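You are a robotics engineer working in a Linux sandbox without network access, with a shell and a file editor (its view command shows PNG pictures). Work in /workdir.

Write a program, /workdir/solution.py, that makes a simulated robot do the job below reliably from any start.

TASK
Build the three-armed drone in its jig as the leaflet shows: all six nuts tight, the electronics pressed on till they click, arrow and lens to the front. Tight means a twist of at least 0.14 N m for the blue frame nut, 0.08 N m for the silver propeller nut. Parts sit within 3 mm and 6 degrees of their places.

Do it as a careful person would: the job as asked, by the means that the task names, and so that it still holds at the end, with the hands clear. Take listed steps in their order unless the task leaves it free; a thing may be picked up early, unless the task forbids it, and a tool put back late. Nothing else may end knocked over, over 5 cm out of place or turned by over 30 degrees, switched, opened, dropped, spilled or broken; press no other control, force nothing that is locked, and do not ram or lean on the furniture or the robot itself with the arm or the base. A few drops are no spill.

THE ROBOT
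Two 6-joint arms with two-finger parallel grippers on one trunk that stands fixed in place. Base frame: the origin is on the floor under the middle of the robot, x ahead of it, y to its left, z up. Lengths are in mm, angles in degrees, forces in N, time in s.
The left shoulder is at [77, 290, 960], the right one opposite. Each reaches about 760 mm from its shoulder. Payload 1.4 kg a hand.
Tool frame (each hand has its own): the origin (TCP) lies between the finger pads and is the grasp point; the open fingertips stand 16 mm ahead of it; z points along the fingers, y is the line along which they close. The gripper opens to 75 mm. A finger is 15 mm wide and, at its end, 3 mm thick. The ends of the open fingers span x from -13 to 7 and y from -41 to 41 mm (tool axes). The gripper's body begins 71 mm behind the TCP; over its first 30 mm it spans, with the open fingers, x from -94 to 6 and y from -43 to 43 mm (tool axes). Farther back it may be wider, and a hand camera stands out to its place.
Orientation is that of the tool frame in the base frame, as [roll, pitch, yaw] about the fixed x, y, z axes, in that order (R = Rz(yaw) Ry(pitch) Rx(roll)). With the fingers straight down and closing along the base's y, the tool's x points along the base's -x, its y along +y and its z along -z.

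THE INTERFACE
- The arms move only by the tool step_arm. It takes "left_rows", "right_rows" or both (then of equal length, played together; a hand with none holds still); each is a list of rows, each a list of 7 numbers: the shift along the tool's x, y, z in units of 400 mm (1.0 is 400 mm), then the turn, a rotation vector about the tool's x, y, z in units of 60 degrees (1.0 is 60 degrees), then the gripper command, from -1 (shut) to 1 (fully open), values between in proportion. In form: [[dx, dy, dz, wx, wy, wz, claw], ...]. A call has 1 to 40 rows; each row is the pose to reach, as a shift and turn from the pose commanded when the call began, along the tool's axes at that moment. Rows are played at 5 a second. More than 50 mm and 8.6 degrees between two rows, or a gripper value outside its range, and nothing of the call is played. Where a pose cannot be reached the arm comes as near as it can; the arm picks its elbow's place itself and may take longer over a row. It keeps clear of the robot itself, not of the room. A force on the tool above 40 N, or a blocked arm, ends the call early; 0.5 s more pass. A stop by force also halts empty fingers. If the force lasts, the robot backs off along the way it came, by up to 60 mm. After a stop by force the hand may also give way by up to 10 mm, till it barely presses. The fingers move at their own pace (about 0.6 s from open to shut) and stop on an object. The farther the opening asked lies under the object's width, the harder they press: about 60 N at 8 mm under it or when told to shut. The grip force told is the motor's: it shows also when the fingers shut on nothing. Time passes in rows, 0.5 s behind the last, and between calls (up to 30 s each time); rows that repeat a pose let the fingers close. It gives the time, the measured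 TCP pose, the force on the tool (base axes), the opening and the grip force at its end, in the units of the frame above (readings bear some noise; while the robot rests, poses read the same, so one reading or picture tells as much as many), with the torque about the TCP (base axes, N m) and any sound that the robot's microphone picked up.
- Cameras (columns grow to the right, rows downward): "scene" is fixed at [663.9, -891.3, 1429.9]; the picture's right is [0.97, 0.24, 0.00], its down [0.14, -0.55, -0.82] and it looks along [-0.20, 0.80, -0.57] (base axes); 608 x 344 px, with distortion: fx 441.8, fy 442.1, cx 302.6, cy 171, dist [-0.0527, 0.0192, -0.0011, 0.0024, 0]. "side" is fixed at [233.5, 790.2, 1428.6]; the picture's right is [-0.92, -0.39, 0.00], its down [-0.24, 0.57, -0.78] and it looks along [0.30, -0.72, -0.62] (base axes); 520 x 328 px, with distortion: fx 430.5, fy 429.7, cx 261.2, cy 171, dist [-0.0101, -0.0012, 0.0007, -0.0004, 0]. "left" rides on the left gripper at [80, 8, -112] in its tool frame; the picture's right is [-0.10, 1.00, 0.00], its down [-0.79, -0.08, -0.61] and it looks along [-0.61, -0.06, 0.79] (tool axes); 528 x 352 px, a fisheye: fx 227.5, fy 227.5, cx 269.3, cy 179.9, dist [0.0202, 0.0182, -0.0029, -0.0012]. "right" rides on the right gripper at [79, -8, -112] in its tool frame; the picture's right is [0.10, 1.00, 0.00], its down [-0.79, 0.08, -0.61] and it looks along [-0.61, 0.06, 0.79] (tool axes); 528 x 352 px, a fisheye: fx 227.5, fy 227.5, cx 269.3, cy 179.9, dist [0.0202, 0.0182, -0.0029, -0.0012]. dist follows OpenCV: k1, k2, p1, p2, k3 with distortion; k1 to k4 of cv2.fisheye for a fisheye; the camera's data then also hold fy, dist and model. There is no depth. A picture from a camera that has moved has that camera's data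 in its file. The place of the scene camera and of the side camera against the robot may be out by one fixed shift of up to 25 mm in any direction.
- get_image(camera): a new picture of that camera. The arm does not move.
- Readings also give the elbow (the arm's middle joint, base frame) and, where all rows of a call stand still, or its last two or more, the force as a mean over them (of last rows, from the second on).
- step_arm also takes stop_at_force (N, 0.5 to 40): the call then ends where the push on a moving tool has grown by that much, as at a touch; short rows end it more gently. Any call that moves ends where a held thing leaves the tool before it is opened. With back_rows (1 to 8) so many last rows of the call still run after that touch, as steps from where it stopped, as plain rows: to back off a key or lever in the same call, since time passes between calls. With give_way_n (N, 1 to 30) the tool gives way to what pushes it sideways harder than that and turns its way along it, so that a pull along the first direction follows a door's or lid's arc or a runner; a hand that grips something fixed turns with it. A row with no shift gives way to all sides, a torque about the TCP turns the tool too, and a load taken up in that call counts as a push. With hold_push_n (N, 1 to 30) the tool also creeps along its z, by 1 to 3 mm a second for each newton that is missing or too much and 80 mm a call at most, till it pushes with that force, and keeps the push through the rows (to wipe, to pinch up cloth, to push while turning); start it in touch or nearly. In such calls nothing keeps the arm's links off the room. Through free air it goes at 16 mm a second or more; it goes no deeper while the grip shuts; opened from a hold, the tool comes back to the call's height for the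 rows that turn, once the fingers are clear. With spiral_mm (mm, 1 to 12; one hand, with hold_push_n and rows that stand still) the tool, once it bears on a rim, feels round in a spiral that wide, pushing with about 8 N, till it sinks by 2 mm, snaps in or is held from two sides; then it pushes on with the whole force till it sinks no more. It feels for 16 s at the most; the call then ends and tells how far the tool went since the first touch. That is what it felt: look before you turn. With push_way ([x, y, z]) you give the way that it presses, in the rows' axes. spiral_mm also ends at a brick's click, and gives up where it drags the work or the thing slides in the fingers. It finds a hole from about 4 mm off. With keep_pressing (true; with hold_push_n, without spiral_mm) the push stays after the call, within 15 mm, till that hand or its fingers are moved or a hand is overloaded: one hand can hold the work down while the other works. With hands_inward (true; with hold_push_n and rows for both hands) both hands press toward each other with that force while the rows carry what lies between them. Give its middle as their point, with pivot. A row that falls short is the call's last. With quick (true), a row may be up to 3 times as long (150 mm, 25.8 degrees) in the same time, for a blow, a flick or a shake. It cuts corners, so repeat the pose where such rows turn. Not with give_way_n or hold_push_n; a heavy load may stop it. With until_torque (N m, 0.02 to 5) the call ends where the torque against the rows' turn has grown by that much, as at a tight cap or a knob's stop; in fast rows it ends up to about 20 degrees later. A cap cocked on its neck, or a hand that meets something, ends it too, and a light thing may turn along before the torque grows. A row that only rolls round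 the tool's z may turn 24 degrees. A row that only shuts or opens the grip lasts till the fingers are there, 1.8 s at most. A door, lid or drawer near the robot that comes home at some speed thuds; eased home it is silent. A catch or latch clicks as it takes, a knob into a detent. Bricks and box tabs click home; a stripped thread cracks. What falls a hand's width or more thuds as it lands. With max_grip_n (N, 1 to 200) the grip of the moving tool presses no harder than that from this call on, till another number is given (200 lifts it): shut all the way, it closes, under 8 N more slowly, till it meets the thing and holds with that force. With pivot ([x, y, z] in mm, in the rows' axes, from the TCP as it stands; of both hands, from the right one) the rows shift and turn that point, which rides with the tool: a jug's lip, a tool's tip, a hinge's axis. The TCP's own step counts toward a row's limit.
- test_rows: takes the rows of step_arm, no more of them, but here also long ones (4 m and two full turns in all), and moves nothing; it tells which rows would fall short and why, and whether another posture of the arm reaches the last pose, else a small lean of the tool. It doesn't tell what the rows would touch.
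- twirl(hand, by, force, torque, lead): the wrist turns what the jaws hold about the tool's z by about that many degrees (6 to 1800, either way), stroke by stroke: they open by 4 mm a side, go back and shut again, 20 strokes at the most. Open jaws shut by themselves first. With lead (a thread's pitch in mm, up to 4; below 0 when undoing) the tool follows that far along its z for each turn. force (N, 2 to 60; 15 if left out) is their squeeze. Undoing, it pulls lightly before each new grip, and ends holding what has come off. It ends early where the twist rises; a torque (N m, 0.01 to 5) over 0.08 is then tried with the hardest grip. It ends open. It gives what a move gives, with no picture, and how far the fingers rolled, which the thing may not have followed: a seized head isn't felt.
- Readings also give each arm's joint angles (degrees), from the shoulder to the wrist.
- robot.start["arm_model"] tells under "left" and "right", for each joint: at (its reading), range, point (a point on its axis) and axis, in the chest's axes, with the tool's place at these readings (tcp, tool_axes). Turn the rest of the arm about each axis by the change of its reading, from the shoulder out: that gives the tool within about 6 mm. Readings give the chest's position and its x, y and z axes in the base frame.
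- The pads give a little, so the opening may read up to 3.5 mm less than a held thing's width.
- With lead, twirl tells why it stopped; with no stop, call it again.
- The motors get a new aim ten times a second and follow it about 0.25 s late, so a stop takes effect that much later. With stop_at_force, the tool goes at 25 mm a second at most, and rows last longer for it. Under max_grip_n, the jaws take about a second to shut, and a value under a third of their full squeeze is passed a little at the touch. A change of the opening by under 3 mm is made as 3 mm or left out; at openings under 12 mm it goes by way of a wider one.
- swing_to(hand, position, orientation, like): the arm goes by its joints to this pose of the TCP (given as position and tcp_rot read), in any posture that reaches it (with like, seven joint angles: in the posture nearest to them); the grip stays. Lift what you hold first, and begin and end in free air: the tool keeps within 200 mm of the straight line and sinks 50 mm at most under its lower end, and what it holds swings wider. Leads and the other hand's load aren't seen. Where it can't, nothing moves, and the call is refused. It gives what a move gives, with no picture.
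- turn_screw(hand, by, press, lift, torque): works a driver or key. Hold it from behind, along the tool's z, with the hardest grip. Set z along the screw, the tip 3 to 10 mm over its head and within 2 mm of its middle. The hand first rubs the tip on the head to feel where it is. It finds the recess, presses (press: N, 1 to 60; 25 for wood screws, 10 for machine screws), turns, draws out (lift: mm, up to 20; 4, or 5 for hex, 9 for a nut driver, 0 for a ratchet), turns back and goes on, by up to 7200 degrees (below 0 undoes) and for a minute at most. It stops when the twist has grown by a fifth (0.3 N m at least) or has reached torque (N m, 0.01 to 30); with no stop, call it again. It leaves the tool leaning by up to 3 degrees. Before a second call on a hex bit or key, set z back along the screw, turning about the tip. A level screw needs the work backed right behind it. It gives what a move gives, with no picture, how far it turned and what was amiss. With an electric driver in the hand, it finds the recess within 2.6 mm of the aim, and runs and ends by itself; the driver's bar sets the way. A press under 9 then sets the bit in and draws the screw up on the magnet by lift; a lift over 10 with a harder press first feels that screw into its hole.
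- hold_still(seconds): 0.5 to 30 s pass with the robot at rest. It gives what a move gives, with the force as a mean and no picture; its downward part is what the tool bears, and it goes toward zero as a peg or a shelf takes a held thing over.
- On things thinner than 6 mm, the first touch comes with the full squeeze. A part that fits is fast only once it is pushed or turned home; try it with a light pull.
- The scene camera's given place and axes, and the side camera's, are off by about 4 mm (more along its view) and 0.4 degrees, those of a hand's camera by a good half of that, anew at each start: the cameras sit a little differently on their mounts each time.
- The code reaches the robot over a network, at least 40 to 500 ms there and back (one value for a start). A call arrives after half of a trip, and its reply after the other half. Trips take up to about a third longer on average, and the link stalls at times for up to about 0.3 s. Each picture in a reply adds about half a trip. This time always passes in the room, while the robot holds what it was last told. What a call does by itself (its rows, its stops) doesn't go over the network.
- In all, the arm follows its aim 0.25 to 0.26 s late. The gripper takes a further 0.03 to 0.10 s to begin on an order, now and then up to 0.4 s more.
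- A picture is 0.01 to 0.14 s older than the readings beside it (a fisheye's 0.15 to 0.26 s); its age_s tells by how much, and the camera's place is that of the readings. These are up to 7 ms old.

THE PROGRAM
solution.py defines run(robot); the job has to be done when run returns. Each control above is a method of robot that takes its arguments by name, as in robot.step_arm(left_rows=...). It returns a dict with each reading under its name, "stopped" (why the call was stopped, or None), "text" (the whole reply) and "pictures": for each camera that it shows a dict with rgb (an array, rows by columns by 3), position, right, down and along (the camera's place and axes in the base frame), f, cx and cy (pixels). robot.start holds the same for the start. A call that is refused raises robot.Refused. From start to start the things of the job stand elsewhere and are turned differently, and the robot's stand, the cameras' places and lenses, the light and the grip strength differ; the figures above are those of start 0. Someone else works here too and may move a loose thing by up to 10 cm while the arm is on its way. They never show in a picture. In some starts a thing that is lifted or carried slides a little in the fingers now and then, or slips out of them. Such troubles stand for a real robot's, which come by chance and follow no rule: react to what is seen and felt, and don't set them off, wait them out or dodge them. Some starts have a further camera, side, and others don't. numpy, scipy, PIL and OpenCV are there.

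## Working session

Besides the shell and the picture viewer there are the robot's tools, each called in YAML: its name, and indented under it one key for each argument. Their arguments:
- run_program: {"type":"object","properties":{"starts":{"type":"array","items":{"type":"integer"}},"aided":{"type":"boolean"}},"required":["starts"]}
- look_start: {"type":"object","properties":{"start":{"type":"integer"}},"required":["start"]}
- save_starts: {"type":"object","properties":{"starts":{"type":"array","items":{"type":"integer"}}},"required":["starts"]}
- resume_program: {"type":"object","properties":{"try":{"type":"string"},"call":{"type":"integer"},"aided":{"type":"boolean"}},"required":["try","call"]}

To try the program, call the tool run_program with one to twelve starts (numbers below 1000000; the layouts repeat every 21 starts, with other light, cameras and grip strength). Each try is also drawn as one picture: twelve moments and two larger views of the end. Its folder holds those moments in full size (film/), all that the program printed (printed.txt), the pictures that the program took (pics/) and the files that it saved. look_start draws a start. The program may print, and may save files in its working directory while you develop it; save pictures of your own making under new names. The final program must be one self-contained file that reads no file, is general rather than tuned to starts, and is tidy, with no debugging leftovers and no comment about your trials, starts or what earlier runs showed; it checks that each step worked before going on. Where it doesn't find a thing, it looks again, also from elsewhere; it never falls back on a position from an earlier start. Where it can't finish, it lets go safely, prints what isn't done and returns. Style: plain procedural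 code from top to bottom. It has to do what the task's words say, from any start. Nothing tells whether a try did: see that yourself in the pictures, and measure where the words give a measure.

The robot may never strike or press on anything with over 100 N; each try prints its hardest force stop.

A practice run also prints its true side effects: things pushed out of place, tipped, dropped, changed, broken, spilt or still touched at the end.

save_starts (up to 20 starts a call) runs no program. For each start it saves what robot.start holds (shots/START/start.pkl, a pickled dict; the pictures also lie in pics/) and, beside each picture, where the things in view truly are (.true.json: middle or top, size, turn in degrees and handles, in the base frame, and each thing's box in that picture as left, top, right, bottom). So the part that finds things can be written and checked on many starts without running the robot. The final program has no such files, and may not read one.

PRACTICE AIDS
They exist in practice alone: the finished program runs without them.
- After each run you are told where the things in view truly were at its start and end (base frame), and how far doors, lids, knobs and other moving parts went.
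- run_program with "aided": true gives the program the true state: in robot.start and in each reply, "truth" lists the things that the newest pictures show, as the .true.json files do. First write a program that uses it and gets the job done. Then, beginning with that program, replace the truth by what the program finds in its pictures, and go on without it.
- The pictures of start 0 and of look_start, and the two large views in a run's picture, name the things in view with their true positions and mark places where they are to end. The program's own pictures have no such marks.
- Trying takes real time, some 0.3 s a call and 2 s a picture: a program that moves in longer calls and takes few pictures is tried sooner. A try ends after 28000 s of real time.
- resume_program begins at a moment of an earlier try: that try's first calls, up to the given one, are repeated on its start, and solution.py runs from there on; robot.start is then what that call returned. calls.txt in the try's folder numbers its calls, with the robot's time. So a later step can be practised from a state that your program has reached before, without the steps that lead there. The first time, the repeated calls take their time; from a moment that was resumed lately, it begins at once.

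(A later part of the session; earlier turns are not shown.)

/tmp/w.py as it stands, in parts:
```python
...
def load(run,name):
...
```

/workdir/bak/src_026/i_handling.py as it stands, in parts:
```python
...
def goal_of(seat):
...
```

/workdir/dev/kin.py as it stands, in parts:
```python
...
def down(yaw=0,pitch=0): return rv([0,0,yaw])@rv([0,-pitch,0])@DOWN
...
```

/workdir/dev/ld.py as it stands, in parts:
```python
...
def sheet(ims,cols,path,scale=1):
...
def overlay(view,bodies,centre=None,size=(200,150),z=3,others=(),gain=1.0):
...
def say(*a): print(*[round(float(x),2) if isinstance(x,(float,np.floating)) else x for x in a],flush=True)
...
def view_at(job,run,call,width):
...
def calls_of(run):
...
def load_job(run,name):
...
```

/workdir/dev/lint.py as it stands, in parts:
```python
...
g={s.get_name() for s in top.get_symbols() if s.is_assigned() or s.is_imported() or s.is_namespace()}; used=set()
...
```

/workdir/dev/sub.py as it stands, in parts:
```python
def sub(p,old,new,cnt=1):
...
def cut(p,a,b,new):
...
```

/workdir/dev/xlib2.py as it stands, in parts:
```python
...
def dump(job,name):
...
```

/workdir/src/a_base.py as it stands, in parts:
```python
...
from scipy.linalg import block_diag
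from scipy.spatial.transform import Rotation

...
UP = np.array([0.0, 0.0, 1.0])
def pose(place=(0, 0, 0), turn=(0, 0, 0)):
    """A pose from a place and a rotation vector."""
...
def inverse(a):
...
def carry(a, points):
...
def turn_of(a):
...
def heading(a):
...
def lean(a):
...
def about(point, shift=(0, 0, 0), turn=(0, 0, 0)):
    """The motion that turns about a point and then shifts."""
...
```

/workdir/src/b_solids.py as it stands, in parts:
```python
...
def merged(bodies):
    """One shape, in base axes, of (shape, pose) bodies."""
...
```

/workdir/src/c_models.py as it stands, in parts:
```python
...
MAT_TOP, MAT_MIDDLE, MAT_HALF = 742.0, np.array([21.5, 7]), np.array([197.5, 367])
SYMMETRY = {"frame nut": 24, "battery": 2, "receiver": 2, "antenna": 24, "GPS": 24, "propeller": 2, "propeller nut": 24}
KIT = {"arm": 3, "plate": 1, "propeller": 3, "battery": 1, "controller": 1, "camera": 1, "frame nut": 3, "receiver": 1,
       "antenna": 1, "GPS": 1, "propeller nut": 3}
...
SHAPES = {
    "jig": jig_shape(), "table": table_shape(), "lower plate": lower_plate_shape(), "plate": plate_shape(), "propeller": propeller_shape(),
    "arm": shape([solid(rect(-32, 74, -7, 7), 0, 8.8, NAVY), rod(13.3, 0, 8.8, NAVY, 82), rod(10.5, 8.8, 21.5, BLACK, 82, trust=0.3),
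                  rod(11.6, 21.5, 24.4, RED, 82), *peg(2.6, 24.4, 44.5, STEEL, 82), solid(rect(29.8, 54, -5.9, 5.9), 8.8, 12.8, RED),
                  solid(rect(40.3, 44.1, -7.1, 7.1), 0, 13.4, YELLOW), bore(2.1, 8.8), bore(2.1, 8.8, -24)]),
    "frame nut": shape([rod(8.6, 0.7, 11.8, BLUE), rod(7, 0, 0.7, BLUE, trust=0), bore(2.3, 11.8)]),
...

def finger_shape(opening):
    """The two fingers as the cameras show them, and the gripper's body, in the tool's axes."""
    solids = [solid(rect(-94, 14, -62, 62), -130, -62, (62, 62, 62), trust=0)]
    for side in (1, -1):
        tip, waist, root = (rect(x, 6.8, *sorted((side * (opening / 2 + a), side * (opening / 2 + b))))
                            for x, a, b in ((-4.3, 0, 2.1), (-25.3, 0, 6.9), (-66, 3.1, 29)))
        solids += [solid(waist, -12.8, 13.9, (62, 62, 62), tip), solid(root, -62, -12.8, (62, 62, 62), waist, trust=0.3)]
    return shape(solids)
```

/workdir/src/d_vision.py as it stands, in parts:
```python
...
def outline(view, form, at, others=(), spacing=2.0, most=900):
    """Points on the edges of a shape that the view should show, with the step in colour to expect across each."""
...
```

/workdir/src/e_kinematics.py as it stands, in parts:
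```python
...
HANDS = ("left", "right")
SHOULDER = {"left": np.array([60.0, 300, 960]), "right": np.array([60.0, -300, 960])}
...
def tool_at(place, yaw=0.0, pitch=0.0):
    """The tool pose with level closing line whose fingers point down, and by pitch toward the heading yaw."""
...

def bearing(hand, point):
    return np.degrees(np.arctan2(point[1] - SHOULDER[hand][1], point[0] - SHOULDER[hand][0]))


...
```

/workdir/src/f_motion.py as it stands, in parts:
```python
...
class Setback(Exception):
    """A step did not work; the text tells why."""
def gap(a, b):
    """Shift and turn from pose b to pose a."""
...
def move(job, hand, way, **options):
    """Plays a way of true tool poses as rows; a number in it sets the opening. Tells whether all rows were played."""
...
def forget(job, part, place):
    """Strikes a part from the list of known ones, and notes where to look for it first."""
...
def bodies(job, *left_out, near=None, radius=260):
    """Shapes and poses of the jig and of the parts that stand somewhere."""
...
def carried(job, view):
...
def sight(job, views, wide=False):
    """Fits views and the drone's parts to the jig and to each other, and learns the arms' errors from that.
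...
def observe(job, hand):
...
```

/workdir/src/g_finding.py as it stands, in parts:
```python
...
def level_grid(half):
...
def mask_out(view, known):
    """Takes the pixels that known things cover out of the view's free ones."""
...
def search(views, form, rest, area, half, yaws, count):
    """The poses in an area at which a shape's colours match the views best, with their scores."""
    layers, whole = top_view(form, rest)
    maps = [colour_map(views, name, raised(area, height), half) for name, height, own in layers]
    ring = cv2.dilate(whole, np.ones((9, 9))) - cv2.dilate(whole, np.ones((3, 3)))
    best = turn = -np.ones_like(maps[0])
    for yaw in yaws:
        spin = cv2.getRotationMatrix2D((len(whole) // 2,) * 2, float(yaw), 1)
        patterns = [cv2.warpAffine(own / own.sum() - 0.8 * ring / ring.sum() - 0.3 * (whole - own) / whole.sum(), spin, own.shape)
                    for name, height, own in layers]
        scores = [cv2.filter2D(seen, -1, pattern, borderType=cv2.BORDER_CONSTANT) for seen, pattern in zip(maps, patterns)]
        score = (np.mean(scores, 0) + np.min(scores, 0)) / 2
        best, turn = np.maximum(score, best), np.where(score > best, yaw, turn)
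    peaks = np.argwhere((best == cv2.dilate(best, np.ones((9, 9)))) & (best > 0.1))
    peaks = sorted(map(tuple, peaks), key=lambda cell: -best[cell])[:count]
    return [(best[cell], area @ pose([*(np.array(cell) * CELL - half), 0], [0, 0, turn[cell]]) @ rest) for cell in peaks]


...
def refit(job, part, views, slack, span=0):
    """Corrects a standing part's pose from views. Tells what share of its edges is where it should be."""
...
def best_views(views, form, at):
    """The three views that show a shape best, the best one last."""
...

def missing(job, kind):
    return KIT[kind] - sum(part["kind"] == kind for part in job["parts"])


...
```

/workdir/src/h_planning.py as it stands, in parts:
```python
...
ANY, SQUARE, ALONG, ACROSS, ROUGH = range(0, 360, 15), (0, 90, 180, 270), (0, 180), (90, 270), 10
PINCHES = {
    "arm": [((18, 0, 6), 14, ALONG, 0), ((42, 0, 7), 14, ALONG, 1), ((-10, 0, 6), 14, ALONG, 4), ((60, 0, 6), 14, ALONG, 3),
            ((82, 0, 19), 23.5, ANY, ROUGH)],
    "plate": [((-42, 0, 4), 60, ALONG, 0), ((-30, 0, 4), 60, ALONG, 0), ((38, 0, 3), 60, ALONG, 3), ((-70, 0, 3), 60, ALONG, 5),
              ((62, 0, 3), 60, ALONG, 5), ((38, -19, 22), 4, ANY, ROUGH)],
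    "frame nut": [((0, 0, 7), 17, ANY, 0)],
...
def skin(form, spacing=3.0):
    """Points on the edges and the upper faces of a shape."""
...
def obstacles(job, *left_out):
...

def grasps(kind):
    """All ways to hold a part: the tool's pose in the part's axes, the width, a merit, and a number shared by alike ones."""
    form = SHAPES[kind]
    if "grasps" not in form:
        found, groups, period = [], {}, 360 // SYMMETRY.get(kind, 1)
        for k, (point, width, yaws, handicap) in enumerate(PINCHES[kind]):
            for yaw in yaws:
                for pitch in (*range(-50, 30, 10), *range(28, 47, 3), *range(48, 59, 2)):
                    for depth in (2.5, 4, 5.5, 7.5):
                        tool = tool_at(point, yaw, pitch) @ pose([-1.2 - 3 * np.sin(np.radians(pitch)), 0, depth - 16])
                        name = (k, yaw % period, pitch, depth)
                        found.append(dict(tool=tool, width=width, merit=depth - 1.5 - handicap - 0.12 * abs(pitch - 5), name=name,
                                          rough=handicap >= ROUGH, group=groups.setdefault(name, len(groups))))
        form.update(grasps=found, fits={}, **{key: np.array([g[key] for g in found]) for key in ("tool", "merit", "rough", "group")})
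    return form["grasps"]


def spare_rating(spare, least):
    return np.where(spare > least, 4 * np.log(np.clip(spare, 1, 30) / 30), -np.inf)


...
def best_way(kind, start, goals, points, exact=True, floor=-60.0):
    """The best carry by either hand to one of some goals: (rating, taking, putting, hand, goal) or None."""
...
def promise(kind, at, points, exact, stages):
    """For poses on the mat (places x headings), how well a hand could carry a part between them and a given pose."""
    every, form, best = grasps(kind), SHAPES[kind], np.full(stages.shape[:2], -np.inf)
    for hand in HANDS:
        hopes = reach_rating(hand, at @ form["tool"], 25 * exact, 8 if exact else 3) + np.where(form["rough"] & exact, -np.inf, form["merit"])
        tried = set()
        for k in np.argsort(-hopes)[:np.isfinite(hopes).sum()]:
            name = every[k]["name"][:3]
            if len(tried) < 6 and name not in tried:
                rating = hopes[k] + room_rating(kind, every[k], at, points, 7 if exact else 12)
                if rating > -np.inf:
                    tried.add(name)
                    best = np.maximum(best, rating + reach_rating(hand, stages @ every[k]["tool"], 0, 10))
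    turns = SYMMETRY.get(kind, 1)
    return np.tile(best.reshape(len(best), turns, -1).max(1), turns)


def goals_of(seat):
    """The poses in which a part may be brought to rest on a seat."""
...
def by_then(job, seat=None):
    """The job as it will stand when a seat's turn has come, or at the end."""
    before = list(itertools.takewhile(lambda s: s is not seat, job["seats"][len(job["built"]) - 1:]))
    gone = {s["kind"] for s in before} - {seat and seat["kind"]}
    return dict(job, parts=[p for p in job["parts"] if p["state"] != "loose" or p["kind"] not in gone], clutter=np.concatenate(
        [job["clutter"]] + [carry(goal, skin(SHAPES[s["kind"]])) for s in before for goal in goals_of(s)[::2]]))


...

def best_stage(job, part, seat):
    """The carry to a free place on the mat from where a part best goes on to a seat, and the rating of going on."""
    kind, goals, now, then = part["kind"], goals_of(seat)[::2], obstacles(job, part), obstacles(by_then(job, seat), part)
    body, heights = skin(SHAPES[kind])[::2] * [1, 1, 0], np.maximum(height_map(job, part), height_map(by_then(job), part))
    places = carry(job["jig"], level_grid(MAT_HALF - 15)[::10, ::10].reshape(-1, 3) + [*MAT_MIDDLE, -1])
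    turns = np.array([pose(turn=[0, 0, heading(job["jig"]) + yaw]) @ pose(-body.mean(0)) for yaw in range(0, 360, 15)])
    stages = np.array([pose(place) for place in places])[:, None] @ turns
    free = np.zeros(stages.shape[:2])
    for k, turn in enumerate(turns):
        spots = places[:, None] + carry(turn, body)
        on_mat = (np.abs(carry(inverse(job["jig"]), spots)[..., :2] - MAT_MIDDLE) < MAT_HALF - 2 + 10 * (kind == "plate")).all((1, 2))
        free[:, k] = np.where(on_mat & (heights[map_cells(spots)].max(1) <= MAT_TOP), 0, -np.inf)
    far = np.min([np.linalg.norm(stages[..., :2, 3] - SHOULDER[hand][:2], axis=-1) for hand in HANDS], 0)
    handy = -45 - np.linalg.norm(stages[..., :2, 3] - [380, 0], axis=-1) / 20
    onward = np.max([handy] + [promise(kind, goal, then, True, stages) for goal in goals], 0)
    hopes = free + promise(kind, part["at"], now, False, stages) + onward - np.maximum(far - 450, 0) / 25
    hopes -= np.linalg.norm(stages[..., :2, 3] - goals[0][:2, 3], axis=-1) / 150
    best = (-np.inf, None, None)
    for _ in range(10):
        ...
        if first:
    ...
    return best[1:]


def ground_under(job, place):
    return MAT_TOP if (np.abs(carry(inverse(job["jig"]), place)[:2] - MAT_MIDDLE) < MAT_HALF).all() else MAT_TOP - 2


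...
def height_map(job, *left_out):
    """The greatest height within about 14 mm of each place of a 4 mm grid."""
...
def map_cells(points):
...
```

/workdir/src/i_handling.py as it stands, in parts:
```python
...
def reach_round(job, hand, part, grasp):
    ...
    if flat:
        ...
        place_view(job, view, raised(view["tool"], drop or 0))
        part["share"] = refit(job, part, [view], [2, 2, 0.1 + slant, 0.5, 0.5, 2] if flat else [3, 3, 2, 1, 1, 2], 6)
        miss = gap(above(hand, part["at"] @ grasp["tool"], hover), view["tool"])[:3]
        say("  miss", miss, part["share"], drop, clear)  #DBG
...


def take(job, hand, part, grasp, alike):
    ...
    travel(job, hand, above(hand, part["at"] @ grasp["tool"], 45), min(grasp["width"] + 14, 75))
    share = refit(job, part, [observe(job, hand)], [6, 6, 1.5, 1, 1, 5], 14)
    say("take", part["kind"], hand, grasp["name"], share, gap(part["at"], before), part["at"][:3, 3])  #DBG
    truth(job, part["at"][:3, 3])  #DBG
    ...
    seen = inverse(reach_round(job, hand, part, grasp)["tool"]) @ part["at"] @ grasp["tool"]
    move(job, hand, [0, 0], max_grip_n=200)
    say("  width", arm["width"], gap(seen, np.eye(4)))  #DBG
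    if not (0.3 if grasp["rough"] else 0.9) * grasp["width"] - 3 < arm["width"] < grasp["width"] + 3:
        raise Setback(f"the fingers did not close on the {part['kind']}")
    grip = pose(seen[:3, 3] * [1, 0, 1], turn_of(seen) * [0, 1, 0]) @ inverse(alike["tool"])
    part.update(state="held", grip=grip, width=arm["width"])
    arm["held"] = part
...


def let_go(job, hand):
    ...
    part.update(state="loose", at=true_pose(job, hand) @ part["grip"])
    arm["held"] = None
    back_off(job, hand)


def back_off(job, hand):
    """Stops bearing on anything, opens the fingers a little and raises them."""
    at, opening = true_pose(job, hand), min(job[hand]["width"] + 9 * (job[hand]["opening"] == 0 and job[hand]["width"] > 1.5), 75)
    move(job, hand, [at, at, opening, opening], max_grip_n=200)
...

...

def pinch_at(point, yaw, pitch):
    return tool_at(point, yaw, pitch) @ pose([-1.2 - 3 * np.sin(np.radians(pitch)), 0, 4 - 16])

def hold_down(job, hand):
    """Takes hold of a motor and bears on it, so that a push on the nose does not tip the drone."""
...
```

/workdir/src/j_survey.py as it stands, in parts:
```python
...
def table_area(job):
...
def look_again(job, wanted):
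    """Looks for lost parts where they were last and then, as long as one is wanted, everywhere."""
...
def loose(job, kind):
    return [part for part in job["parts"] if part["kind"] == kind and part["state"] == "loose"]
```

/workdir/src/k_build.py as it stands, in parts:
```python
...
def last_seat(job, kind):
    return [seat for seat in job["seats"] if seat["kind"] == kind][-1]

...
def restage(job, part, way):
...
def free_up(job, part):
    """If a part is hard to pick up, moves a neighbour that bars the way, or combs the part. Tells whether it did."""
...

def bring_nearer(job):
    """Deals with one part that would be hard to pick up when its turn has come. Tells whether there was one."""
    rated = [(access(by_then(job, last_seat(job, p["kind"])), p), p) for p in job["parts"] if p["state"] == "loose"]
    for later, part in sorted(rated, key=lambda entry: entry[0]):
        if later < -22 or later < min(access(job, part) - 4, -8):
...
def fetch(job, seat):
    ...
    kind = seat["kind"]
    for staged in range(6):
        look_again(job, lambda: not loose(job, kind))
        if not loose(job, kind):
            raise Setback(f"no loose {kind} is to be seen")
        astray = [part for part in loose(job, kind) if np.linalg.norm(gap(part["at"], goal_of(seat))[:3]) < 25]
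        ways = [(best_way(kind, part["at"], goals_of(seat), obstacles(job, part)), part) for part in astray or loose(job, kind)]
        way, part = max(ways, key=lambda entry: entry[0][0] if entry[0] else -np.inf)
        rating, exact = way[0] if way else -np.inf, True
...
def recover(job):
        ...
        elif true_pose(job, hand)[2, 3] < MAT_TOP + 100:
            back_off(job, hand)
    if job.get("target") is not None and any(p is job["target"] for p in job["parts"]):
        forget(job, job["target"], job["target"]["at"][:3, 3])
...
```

```bash
cd /workdir && cp -r src bak/src_037 && python - <<'E'
exec(open('dev/sub.py').read())
# models
sub('c_models.py','''

def finger_shape(opening):''','''

# Turns after which a part that has been tipped over comes to rest. Each such rest counts as a kind of its own.
TIPS = {"arm": [(96, -5, 0), (-96, -5, 0)], "frame nut": [(0, 90, 0)], "propeller nut": [(0, 90, 0)], "antenna": [(0, 87.5, 0)],
        "GPS": [(0, 54, 0), (0, 90, 0), (0, 180, 0)], "battery": [(0, 90, 0), (90, 0, 0)], "receiver": [(90, 0, 0)],
        "controller": [(0, 180, 0), (0, 90, 0), (0, -90, 0), (90, 0, 0), (-90, 0, 0)],
        "camera": [(0, -42, 0), (0, 90, 0), (90, 0, 0), (-90, 0, 0), (0, 180, 0)]}


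def resting(form, turn):
    """The pose in which a shape lies on the ground, over the origin, after a turn."""
    points = carry(pose(turn=turn), np.r_[form["a"], form["b"]])
    return pose([*-(points.min(0) + points.max(0))[:2] / 2, -points[:, 2].min()], turn)


def tipped_shape(form, turn):
    """A tipped shape, with the pose that rights it, or lays it on its side if it is upside down."""
    rest, better = resting(form, turn), resting(form, np.multiply(turn, 0.5 * (180 in turn)))
    return dict(merged([(form, rest)]), faint=form["faint"], rest=rest, righted=better @ inverse(rest))


SHAPES.update({f"{kind}, tipped by {turn}": tipped_shape(SHAPES[kind], turn) for kind in TIPS for turn in TIPS[kind]})


def upright(kind):
    return kind.split(",")[0]


def finger_shape(opening):''')
# finding
sub('g_finding.py','''    peaks = np.argwhere((best == cv2.dilate(best, np.ones((9, 9)))) & (best > 0.1))''',
'''    peaks = np.argwhere((best == cv2.dilate(best, np.ones((9, 9)))) & (best > 0.1) & (reach_to(carry(area, level_grid(half))) < 775))''')
sub('e_kinematics.py','''def bearing(hand, point):''','''def reach_to(points):
    """The level distance of points from the nearer shoulder."""
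    return np.min([np.linalg.norm(points[..., :2] - SHOULDER[hand][:2], axis=-1) for hand in HANDS], 0)


def bearing(hand, point):''')
sub('h_planning.py','''    far = np.min([np.linalg.norm(stages[..., :2, 3] - SHOULDER[hand][:2], axis=-1) for hand in HANDS], 0)
''','''    far = reach_to(stages[..., 3])
''')
cut('g_finding.py','def missing(job, kind):',None,'''def in_view(job, part, view):
    """Whether other things leave most of a part's edges to be seen."""
    seen, whole = (len(outline(view, SHAPES[part["kind"]], part["at"], others)["edge"]) for others in (bodies(job, part), ()))
    return seen > 0.5 * whole


def missing(job, kind):
    return KIT[kind] - sum(upright(part["kind"]) == kind for part in job["parts"])


def middle_of(kind, at):
    return carry(at, (SHAPES[kind]["a"].min(0) + SHAPES[kind]["a"].max(0)) / 2)


def confirm(job, kind, at, views):
    """The part near a pose, or turned on the spot, that fits the best views best, and the share of its edges found."""
    views, best = best_views(views, SHAPES[kind], at), (0, None)
    slack = {"plate": [4, 4, 6, 4, 4, 8], "propeller": [4, 4, 1.5, 2, 2, 8]}.get(kind, [4, 4, 0.7, 1, 1, 8])
    step = {"plate": 180, "camera": 90, "controller": 90, "receiver": 90}.get(kind, 360 if kind in KIT else 30)
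    for yaw in range(0, 360 // SYMMETRY.get(kind, 1), step):
        for height in (0, 6) if kind == "plate" else (0,):
            trials = [dict(kind=kind, state="loose", at=about(middle_of(kind, at), height * UP, yaw * UP) @ at) for view in views]
            share = np.mean([refit(job, part, [view], slack, 5) for part, view in zip(trials, views)])
            best = (share, trials[-1]) if share > best[0] else best
    return best


def candidates(job, kind, views, area, half):
    """The parts of a kind that the views seem to show, each with its worth and the share of its edges found."""
    form, yaws = SHAPES[kind], range(0, 360 // SYMMETRY.get(kind, 1), 8 if upright(kind) in ("arm", "plate", "propeller") else 15)
    found = search(views, form, np.eye(4), area, half, yaws, missing(job, upright(kind)) + (7 if kind == "propeller nut" else 2))
    found = [(score, *confirm(job, kind, at, views)) for score, at in found if score > max(0.4 * found[0][0], 0.3 * (kind not in KIT))]
    for score, share, part in found: part and say("     no", kind, score, share, part["at"][:3, 3], heading(part["at"]), lean(part["at"]))  #DBG
    found = [(score + 2 * share - 0.35 * form["faint"] - 0.25 * (kind not in KIT), share, part) for score, share, part in found if share > 0.3]
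    return [entry for entry in found if entry[0] > 1.45]


def find_parts(job, views, area, half):
    """Looks in the views for the parts whose place is not known; for tipped ones where upright ones fit badly."""
    for view in views:
        view.pop("free", None)
        mask_out(view, view["near"] + bodies(job) + carried(job, view))
    for kind in KIT:
        found = candidates(job, kind, views, area, half) if missing(job, kind) else []
        if sum(share > 0.75 for worth, share, part in found) < missing(job, kind):
            found += [entry for name in SHAPES if name.startswith(kind + ",") for entry in candidates(job, name, views, area, half)]
        for worth, share, part in sorted(found, key=lambda entry: -entry[0]):
            alike = [middle_of(p["kind"], p["at"]) for p in job["parts"] if upright(p["kind"]) == kind]
            if missing(job, kind) and all(np.linalg.norm(middle - middle_of(part["kind"], part["at"])) > 14 for middle in alike):
                say("  found", part["kind"], worth, share, part["at"][:3, 3], heading(part["at"]), lean(part["at"]))  #DBG
                job["parts"].append(part)
                for view in views:
                    mask_out(view, [(SHAPES[part["kind"]], part["at"])])
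''')
# grasps
cut('h_planning.py','def grasps(kind):','def spare_rating','''def tipped_pinches(kind):
    """The pinches of the upright part that close level after it has tipped, and rough ones about its middle."""
    form, found = SHAPES[kind], []
    for point, width, yaws, handicap in PINCHES[upright(kind)]:
        lines = [(form["rest"] @ tool_at(point, yaw))[:3, 1] for yaw in yaws]
        found.append((carry(form["rest"], point), width, [round(np.degrees(np.arctan2(-x, y))) for x, y, z in lines if abs(z) < 0.12], handicap))
    for yaw in ANY:
        along, across, height = carry(pose(turn=-yaw * UP), skin(form)).T
        near = np.abs(along) < 10
        middle = carry(pose(turn=yaw * UP), [0, (across[near].min() + across[near].max()) / 2, 0.55 * height[near].max()])
        found += [(middle, np.ptp(across[near]), [yaw], ROUGH + 1)] * bool(np.ptp(across[near]) < 45)
    return found


def grasps(kind):
    """All ways to hold a part: the tool's pose in the part's axes, the width, a merit, and a number shared by alike ones."""
    form = SHAPES[kind]
    if "grasps" not in form:
        found, groups, period = [], {}, 360 // SYMMETRY.get(kind, 1)
        for k, (point, width, yaws, handicap) in enumerate(PINCHES[kind] if kind in KIT else tipped_pinches(kind)):
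            for yaw in yaws:
                pinch = (*carry(pose(turn=-yaw * UP), point).round(1), yaw % period, handicap)
                for pitch in (*range(-50, 30, 10), *range(28, 47, 3), *range(48, 57, 2)):
                    for depth in (2.5, 4, 5.5, 7.5):
                        found.append(dict(tool=pinch_at(point, yaw, pitch, depth), width=width, rough=handicap >= ROUGH, name=(k, yaw, pitch, depth),
                                          merit=depth - 1.5 - handicap - 0.12 * abs(pitch - 5), blade=np.sign(point[0]) * (kind == "propeller"),
                                          way=(pinch, pitch), group=groups.setdefault((pinch, pitch, depth), len(groups))))
        form.update(grasps=found, fits={}, **{key: np.array([g[key] for g in found]) for key in ("tool", "merit", "rough", "group")})
    return form["grasps"]


''')
sub('h_planning.py','''def tipped_pinches(kind):''','''def pinch_at(point, yaw, pitch, depth=4):
    """The tool pose whose fingertips reach past a point by a depth."""
    return tool_at(point, yaw, pitch) @ pose([-1.2 - 3 * np.sin(np.radians(pitch)), 0, depth - 16])


def tipped_pinches(kind):''')
cut('i_handling.py','def pinch_at(point','def hold_down','')
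sub('h_planning.py','''            name = every[k]["name"][:3]
            if len(tried) < 6 and name not in tried:''','''            if len(tried) < 6 and every[k]["way"] not in tried:''')
sub('h_planning.py','tried.add(name)','tried.add(every[k]["way"])')
sub('h_planning.py','p["state"] != "loose" or p["kind"] not in gone','p["state"] != "loose" or upright(p["kind"]) not in gone')
cut('h_planning.py','def best_stage(job, part, seat):','def ground_under','''def stages_for(job, part, rest=np.eye(4)):
    """Poses of a part on the mat (places x headings), and for each 0 if it is free now and later, else -inf."""
    body, heights = carry(rest, skin(SHAPES[part["kind"]])[::2]) * [1, 1, 0], np.maximum(height_map(job, part), height_map(by_then(job), part))
    places = carry(job["jig"], level_grid(MAT_HALF - 15)[::10, ::10].reshape(-1, 3) + [*MAT_MIDDLE, -1])
    turns = np.array([pose(turn=[0, 0, heading(job["jig"]) + yaw]) @ pose(-body.mean(0)) for yaw in range(0, 360, 15)])
    free = np.zeros((len(places), len(turns)))
    for k, turn in enumerate(turns):
        spots = places[:, None] + carry(turn, body)
        on_mat = (np.abs(carry(inverse(job["jig"]), spots)[..., :2] - MAT_MIDDLE) < MAT_HALF - 2 + 10 * (part["kind"] == "plate")).all((1, 2))
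        free[:, k] = np.where(on_mat & (heights[map_cells(spots)].max(1) <= MAT_TOP), 0, -np.inf)
    return np.array([pose(place) for place in places])[:, None] @ turns @ rest, free


def best_stage(job, part, seat):
    """The carry to a free place on the mat from where a part best goes on to a seat, and the rating of going on."""
    kind, now, then = part["kind"], obstacles(job, part), obstacles(by_then(job, seat), part)
    goals, (stages, free) = goals_of(seat)[::2] * (kind in KIT), stages_for(job, part)
    places, far = stages[..., :3, 3].mean(1), np.maximum(reach_to(stages[..., 3]) - 450, 0) / 25
    handy = -45 - np.linalg.norm(stages[..., :2, 3] - [380, 0], axis=-1) / 20
    onward = np.max([handy] + [promise(kind, goal, then, True, stages) for goal in goals], 0)
    hopes = free + promise(kind, part["at"], now, False, stages) + onward - far
    hopes -= np.linalg.norm(stages[..., :3, 3] - goal_of(seat)[:3, 3], axis=-1) / 150
    best = (-np.inf, None, None)
    for _ in range(10):
        cell = np.unravel_index(hopes.argmax(), hopes.shape)
        first = best_way(kind, part["at"], [stages[cell]], now, False) if hopes[cell] > -np.inf else None
        if first:
            second = (best_way(kind, stages[cell], goals, then) or [handy[cell]])[0]
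            worth = first[0] / 2 + second - far[cell]
            best = (worth, first, second) if worth > best[0] else best
        hopes[np.linalg.norm(places - places[cell[0]], axis=1) < 45] -= 3
    return best[1:]


def best_righting(job, part):
    """The best carry that sets a tipped part up on a roomy place near the robot, or None."""
    stages, free = stages_for(job, part, SHAPES[part["kind"]]["righted"])
    places, points, best = stages[..., :3, 3].mean(1), obstacles(job, part), None
    hopes = np.minimum(KDTree(points[:, :2]).query(places[:, :2])[0], 70) - np.abs(reach_to(places) - 360) / 4 + free.max(1)
    for _ in range(4):
        k = hopes.argmax()
        best = best_way(part["kind"], part["at"], stages[k, free[k] == 0][::2], points, False, best[0] if best else -45) or best
        hopes[np.linalg.norm(places - places[k], axis=1) < 70] = -np.inf
    return best


''')
sub('a_base.py','from scipy.spatial.transform','from scipy.spatial import KDTree\nfrom scipy.spatial.transform')
# handling
sub('i_handling.py','''        part["share"] = refit(job, part, [view], [2, 2, 0.1 + slant, 0.5, 0.5, 2] if flat else [3, 3, 2, 1, 1, 2], 6)
''','''        if in_view(job, part, view):
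            part["share"] = refit(job, part, [view], [2, 2, 0.1 + slant, 0.5, 0.5, 2] if flat else [3, 3, 2, 1, 1, 2], 6)
''')
sub('i_handling.py','''    share = refit(job, part, [observe(job, hand)], [6, 6, 1.5, 1, 1, 5], 14)
''','''    share = part["share"] = refit(job, part, [observe(job, hand)], [6, 6, 1.5, 1, 1, 5], 14)
''')
sub('i_handling.py','''    move(job, hand, [0, 0], max_grip_n=200)
    say("  width", arm["width"], gap(seen, np.eye(4)))  #DBG
    if not (0.3 if grasp["rough"] else 0.9) * grasp["width"] - 3 < arm["width"] < grasp["width"] + 3:
        raise Setback(f"the fingers did not close on the {part['kind']}")
    grip = pose(seen[:3, 3] * [1, 0, 1], turn_of(seen) * [0, 1, 0]) @ inverse(alike["tool"])
''','''    for force in (6, 200) if grasp["rough"] else (200,):
        move(job, hand, [0, 0], max_grip_n=force)
    say("  width", arm["width"], gap(seen, np.eye(4)))  #DBG
    if not (0 if grasp["blade"] else 0.3 if grasp["rough"] else 0.9) * grasp["width"] - 3 < arm["width"] < grasp["width"] + 3:
        raise Setback(f"the fingers did not close on the {part['kind']}")
    grip = pose(seen[:3, 3] * [1, 0, 1], turn_of(seen) * [0, 1, 0]) @ inverse(alike["tool"])
    # A pinched blade stands up on edge; it is rolled part of the way back when put down, so that it falls the right way up.
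    grip = grip @ about(4 * UP, turn=[27 * alike["blade"], 0, 0])
''')
sub('i_handling.py','''job[hand]["width"] + 9 * (job[hand]["opening"] == 0 and job[hand]["width"] > 1.5), 75)''','''job[hand]["width"] + wider, 75)''')
sub('i_handling.py','''def back_off(job, hand):
    """Stops bearing on anything, opens the fingers a little and raises them."""
''','''def back_off(job, hand, wider=9):
    """Stops bearing on anything, opens the fingers a little and raises them."""
''')
sub('i_handling.py','''    arm["held"] = None
    back_off(job, hand)
''','''    arm["held"] = None
    back_off(job, hand, 9 if arm["width"] > 1.5 else 22)
''')
sub('i_handling.py','''    back_off(job, hand)
    forget(job, part, part["at"][:3, 3])''','''    back_off(job, hand, 0)
    forget(job, part, part["at"][:3, 3])''')
sub('k_build.py','''            back_off(job, hand)
    if job.get''','''            back_off(job, hand, 9 * (job[hand]["opening"] == 0))
    if job.get''')
sub('j_survey.py','if part["kind"] == kind and part["state"] == "loose"]','if upright(part["kind"]) == kind and part["state"] == "loose"]')
sub('k_build.py','if seat["kind"] == kind][-1]','if seat["kind"] == upright(kind)][-1]')
sub('k_build.py','''def bring_nearer(job):
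    """Deals with one part that would be hard to pick up when its turn has come. Tells whether there was one."""
''','''def set_up(job, part):
    """Rights a tipped part, or takes a step toward that. Tells whether it did."""
    way = best_righting(job, part)
    if way is None and free_up(job, part):
        return True
    way = way or best_stage(job, part, last_seat(job, part["kind"]))[0]
    if way:
        restage(job, part, way)
    return way is not None


def bring_nearer(job):
    """Deals with one part that is tipped or would be hard to pick up when its turn has come. Tells whether there was one."""
    if any(set_up(job, part) for part in job["parts"] if part["state"] == "loose" and part["kind"] not in KIT):
        return True
''')
sub('k_build.py','''for p in job["parts"] if p["state"] == "loose"]
    for later''','''for p in job["parts"] if p["state"] == "loose" and p["kind"] in KIT]
    for later''')
sub('k_build.py','''    for staged in range(6):
        look_again(job, lambda: not loose(job, kind))
        if not loose(job, kind):
            raise Setback(f"no loose {kind} is to be seen")
        astray = [part for part in loose(job, kind) if np.linalg.norm(gap(part["at"], goal_of(seat))[:3]) < 25]
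        ways = [(best_way(kind, part["at"], goals_of(seat), obstacles(job, part)), part) for part in astray or loose(job, kind)]
''','''    for staged in range(8):
        look_again(job, lambda: not loose(job, kind))
        if any(set_up(job, part) for part in loose(job, kind) if part["kind"] != kind):
            continue
        parts = [part for part in loose(job, kind) if part["kind"] == kind]
        if not parts:
            raise Setback(f"no upright {kind} is to be seen")
        astray = [part for part in parts if np.linalg.norm(gap(part["at"], goal_of(seat))[:3]) < 25]
        ways = [(best_way(kind, part["at"], goals_of(seat), obstacles(job, part)), part) for part in astray or parts]
''')
E
cat > /tmp/f1.py <<'E'
# replay the first survey of runs: f1.py run starts...
exec(open('/workdir/dev/ld.py').read())
import io,contextlib,time
for s in sys.argv[2:]:
    run='%s_start%s'%(sys.argv[1],s); name=min((int(x[:-4].split('_')[-1]),x.split('/')[-1][:-4]) for x in glob.glob(f'/workdir/runs/{run}/seat0*.pkl'))[1]
    job=load_job(run,name); n=int(name.split('_')[1]); V=[]; old=job['parts'][1:]; job['parts']=job['parts'][:1]
    with contextlib.redirect_stdout(io.StringIO()):
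        for c in calls_of(run)[1:]:
            if c<=n: v=view_at(job,run,c,75); sight(job,[v]); V.append(v)
    t=time.process_time(); o=io.StringIO()
    with contextlib.redirect_stdout(o): find_parts(job,V,*table_area(job))
    print(s,'%.0f s'%(time.process_time()-t),'missing',[k for k in KIT if missing(job,k)],'tipped',[p['kind'] for p in job['parts'][1:] if p['kind'] not in KIT])
    L=o.getvalue().split('\n'); T={l.split(',')[0][8:] for l in L if 'tipped' in l}
    for l in L:
        if any(' '+k+' ' in l or ' '+k+',' in l for k in T) and ('found' in l or float(l.split('[')[0].split()[-1])>0.5): print('   ',l[:130])
    pickle.dump(job,open('/tmp/j%s.pkl'%s,'wb')) if job.pop('robot') else 0
E
./mk.sh; python dev/lint.py; python /tmp/f1.py 037 4 13 2>&1 | cut -c1-200
```

```text
unused: ['go_on', 'json', 'of', 'resume', 'run', 'take_up', 'tipped_shape', 'tr', 'truth_parts']
4 15 s missing [] tipped ['camera, tipped by (0, 180, 0)', 'GPS, tipped by (0, 54, 0)']
         no camera, tipped by (0, -42, 0) 0.68 0.61 [ 463.56 -422.94  742.06] 156.17 0.43
         no camera, tipped by (0, 90, 0) 0.39 0.55 [ 466.59 -423.74  742.  ] -19.51 0.51
         no camera, tipped by (90, 0, 0) 0.58 0.61 [ 468.65 -423.45  742.01] 160.57 0.51
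         no camera, tipped by (90, 0, 0) 0.51 0.57 [ 467.87 -425.66  742.09] 150.96 0.25
         no camera, tipped by (-90, 0, 0) 0.63 0.53 [ 468.56 -423.34  742.07] 172.94 0.07
         no camera, tipped by (-90, 0, 0) 0.47 0.6 [ 468.98 -423.46  741.89] 172.66 0.06
         no camera, tipped by (0, 180, 0) 0.59 0.62 [ 458.85 -421.15  741.86] 160.16 0.26
         no camera, tipped by (0, 180, 0) 0.49 0.74 [ 466.96 -424.19  742.05] -18.61 0.33
         no camera, tipped by (0, 180, 0) 0.44 0.75 [ 469.27 -424.74  741.99] -19.62 0.18
      found camera, tipped by (0, 180, 0) 1.72 0.74 [ 466.96 -424.19  742.05] -18.61 0.33
         no GPS 0.65 0.59 [712.89 -80.82 742.  ] 1.45 0.07
         no GPS, tipped by (0, 54, 0) 0.68 0.77 [715.46 -78.62 742.15] -150.39 0.04
         no GPS, tipped by (0, 90, 0) 0.61 0.7 [711.46 -79.6  742.12] -7.36 0.06
         no GPS, tipped by (0, 180, 0) 0.71 0.59 [719.15 -77.78 741.98] 121.9 0.16
      found GPS, tipped by (0, 54, 0) 1.97 0.77 [715.46 -78.62 742.15] -150.39 0.04
13 7 s missing [] tipped []
```

```bash
cd /workdir && grep " camera " runs/037_start4/log.txt | head -4; python - <<'E'
import glob,json
for f in glob.glob('/workdir/shots/4/**/*.true.json',recursive=True):
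    d=json.load(open(f)); d=d if isinstance(d,list) else d.get('things',d.get('truth',[]))
    print(f,[t for t in d if 'camera' in t['name']])
E
cat > /tmp/g2.py <<'E'
exec(open('/workdir/dev/ld.py').read())
import io,contextlib
run='037_start4'; job=load_job(run,'seat0_46'); V=[]
with contextlib.redirect_stdout(io.StringIO()):
    for c in calls_of(run)[1:]:
        if c<=46: v=view_at(job,run,c,75); sight(job,[v]); mask_out(v,v['near']); V.append(v)
p=loose(job,'camera')[0]; vs=best_views(V,SHAPES['camera'],p['at'])
sheet([overlay(v,[(SHAPES['camera'],p['at'])],p['at'][:3,3],(60,60),7) for v in vs],3,'/tmp/o.png')
E
python /tmp/g2.py
```

```text
  found camera 0.63 0.47 [ 460.41 -409.2   742.  ] 134.58 0.0
     no camera 0.27 0.34 [764.29 -20.99 742.35] -126.63 0.21
/workdir/shots/4/pics/000_side.true.json [{'name': 'nose camera', 'centre': [469.0, -423.0, 752.0], 'size': [19.0, 26.0, 21.0], 'yaw': 71.0, 'tilt': 0, 'foot_top_z': [742.0, 763.0], 'box': [200, 128, 208, 136]}]
/workdir/shots/4/pics/000_scene.true.json [{'name': 'nose camera', 'centre': [469.0, -423.0, 752.0], 'size': [19.0, 26.0, 21.0], 'yaw': 71.0, 'tilt': 0, 'foot_top_z': [742.0, 763.0], 'box': [341, 284, 356, 299]}]
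/workdir/shots/4/pics/000_right.true.json [{'name': 'nose camera', 'centre': [469.0, -423.0, 752.0], 'size': [19.0, 26.0, 21.0], 'yaw': 71.0, 'tilt': 0, 'foot_top_z': [742.0, 763.0], 'box': [177, 156, 191, 173]}]
/workdir/shots/4/pics/000_left.true.json [{'name': 'nose camera', 'centre': [469.0, -423.0, 752.0], 'size': [19.0, 26.0, 21.0], 'yaw': 71.0, 'tilt': 0, 'foot_top_z': [742.0, 763.0], 'box': [28, 182, 36, 192]}]
```

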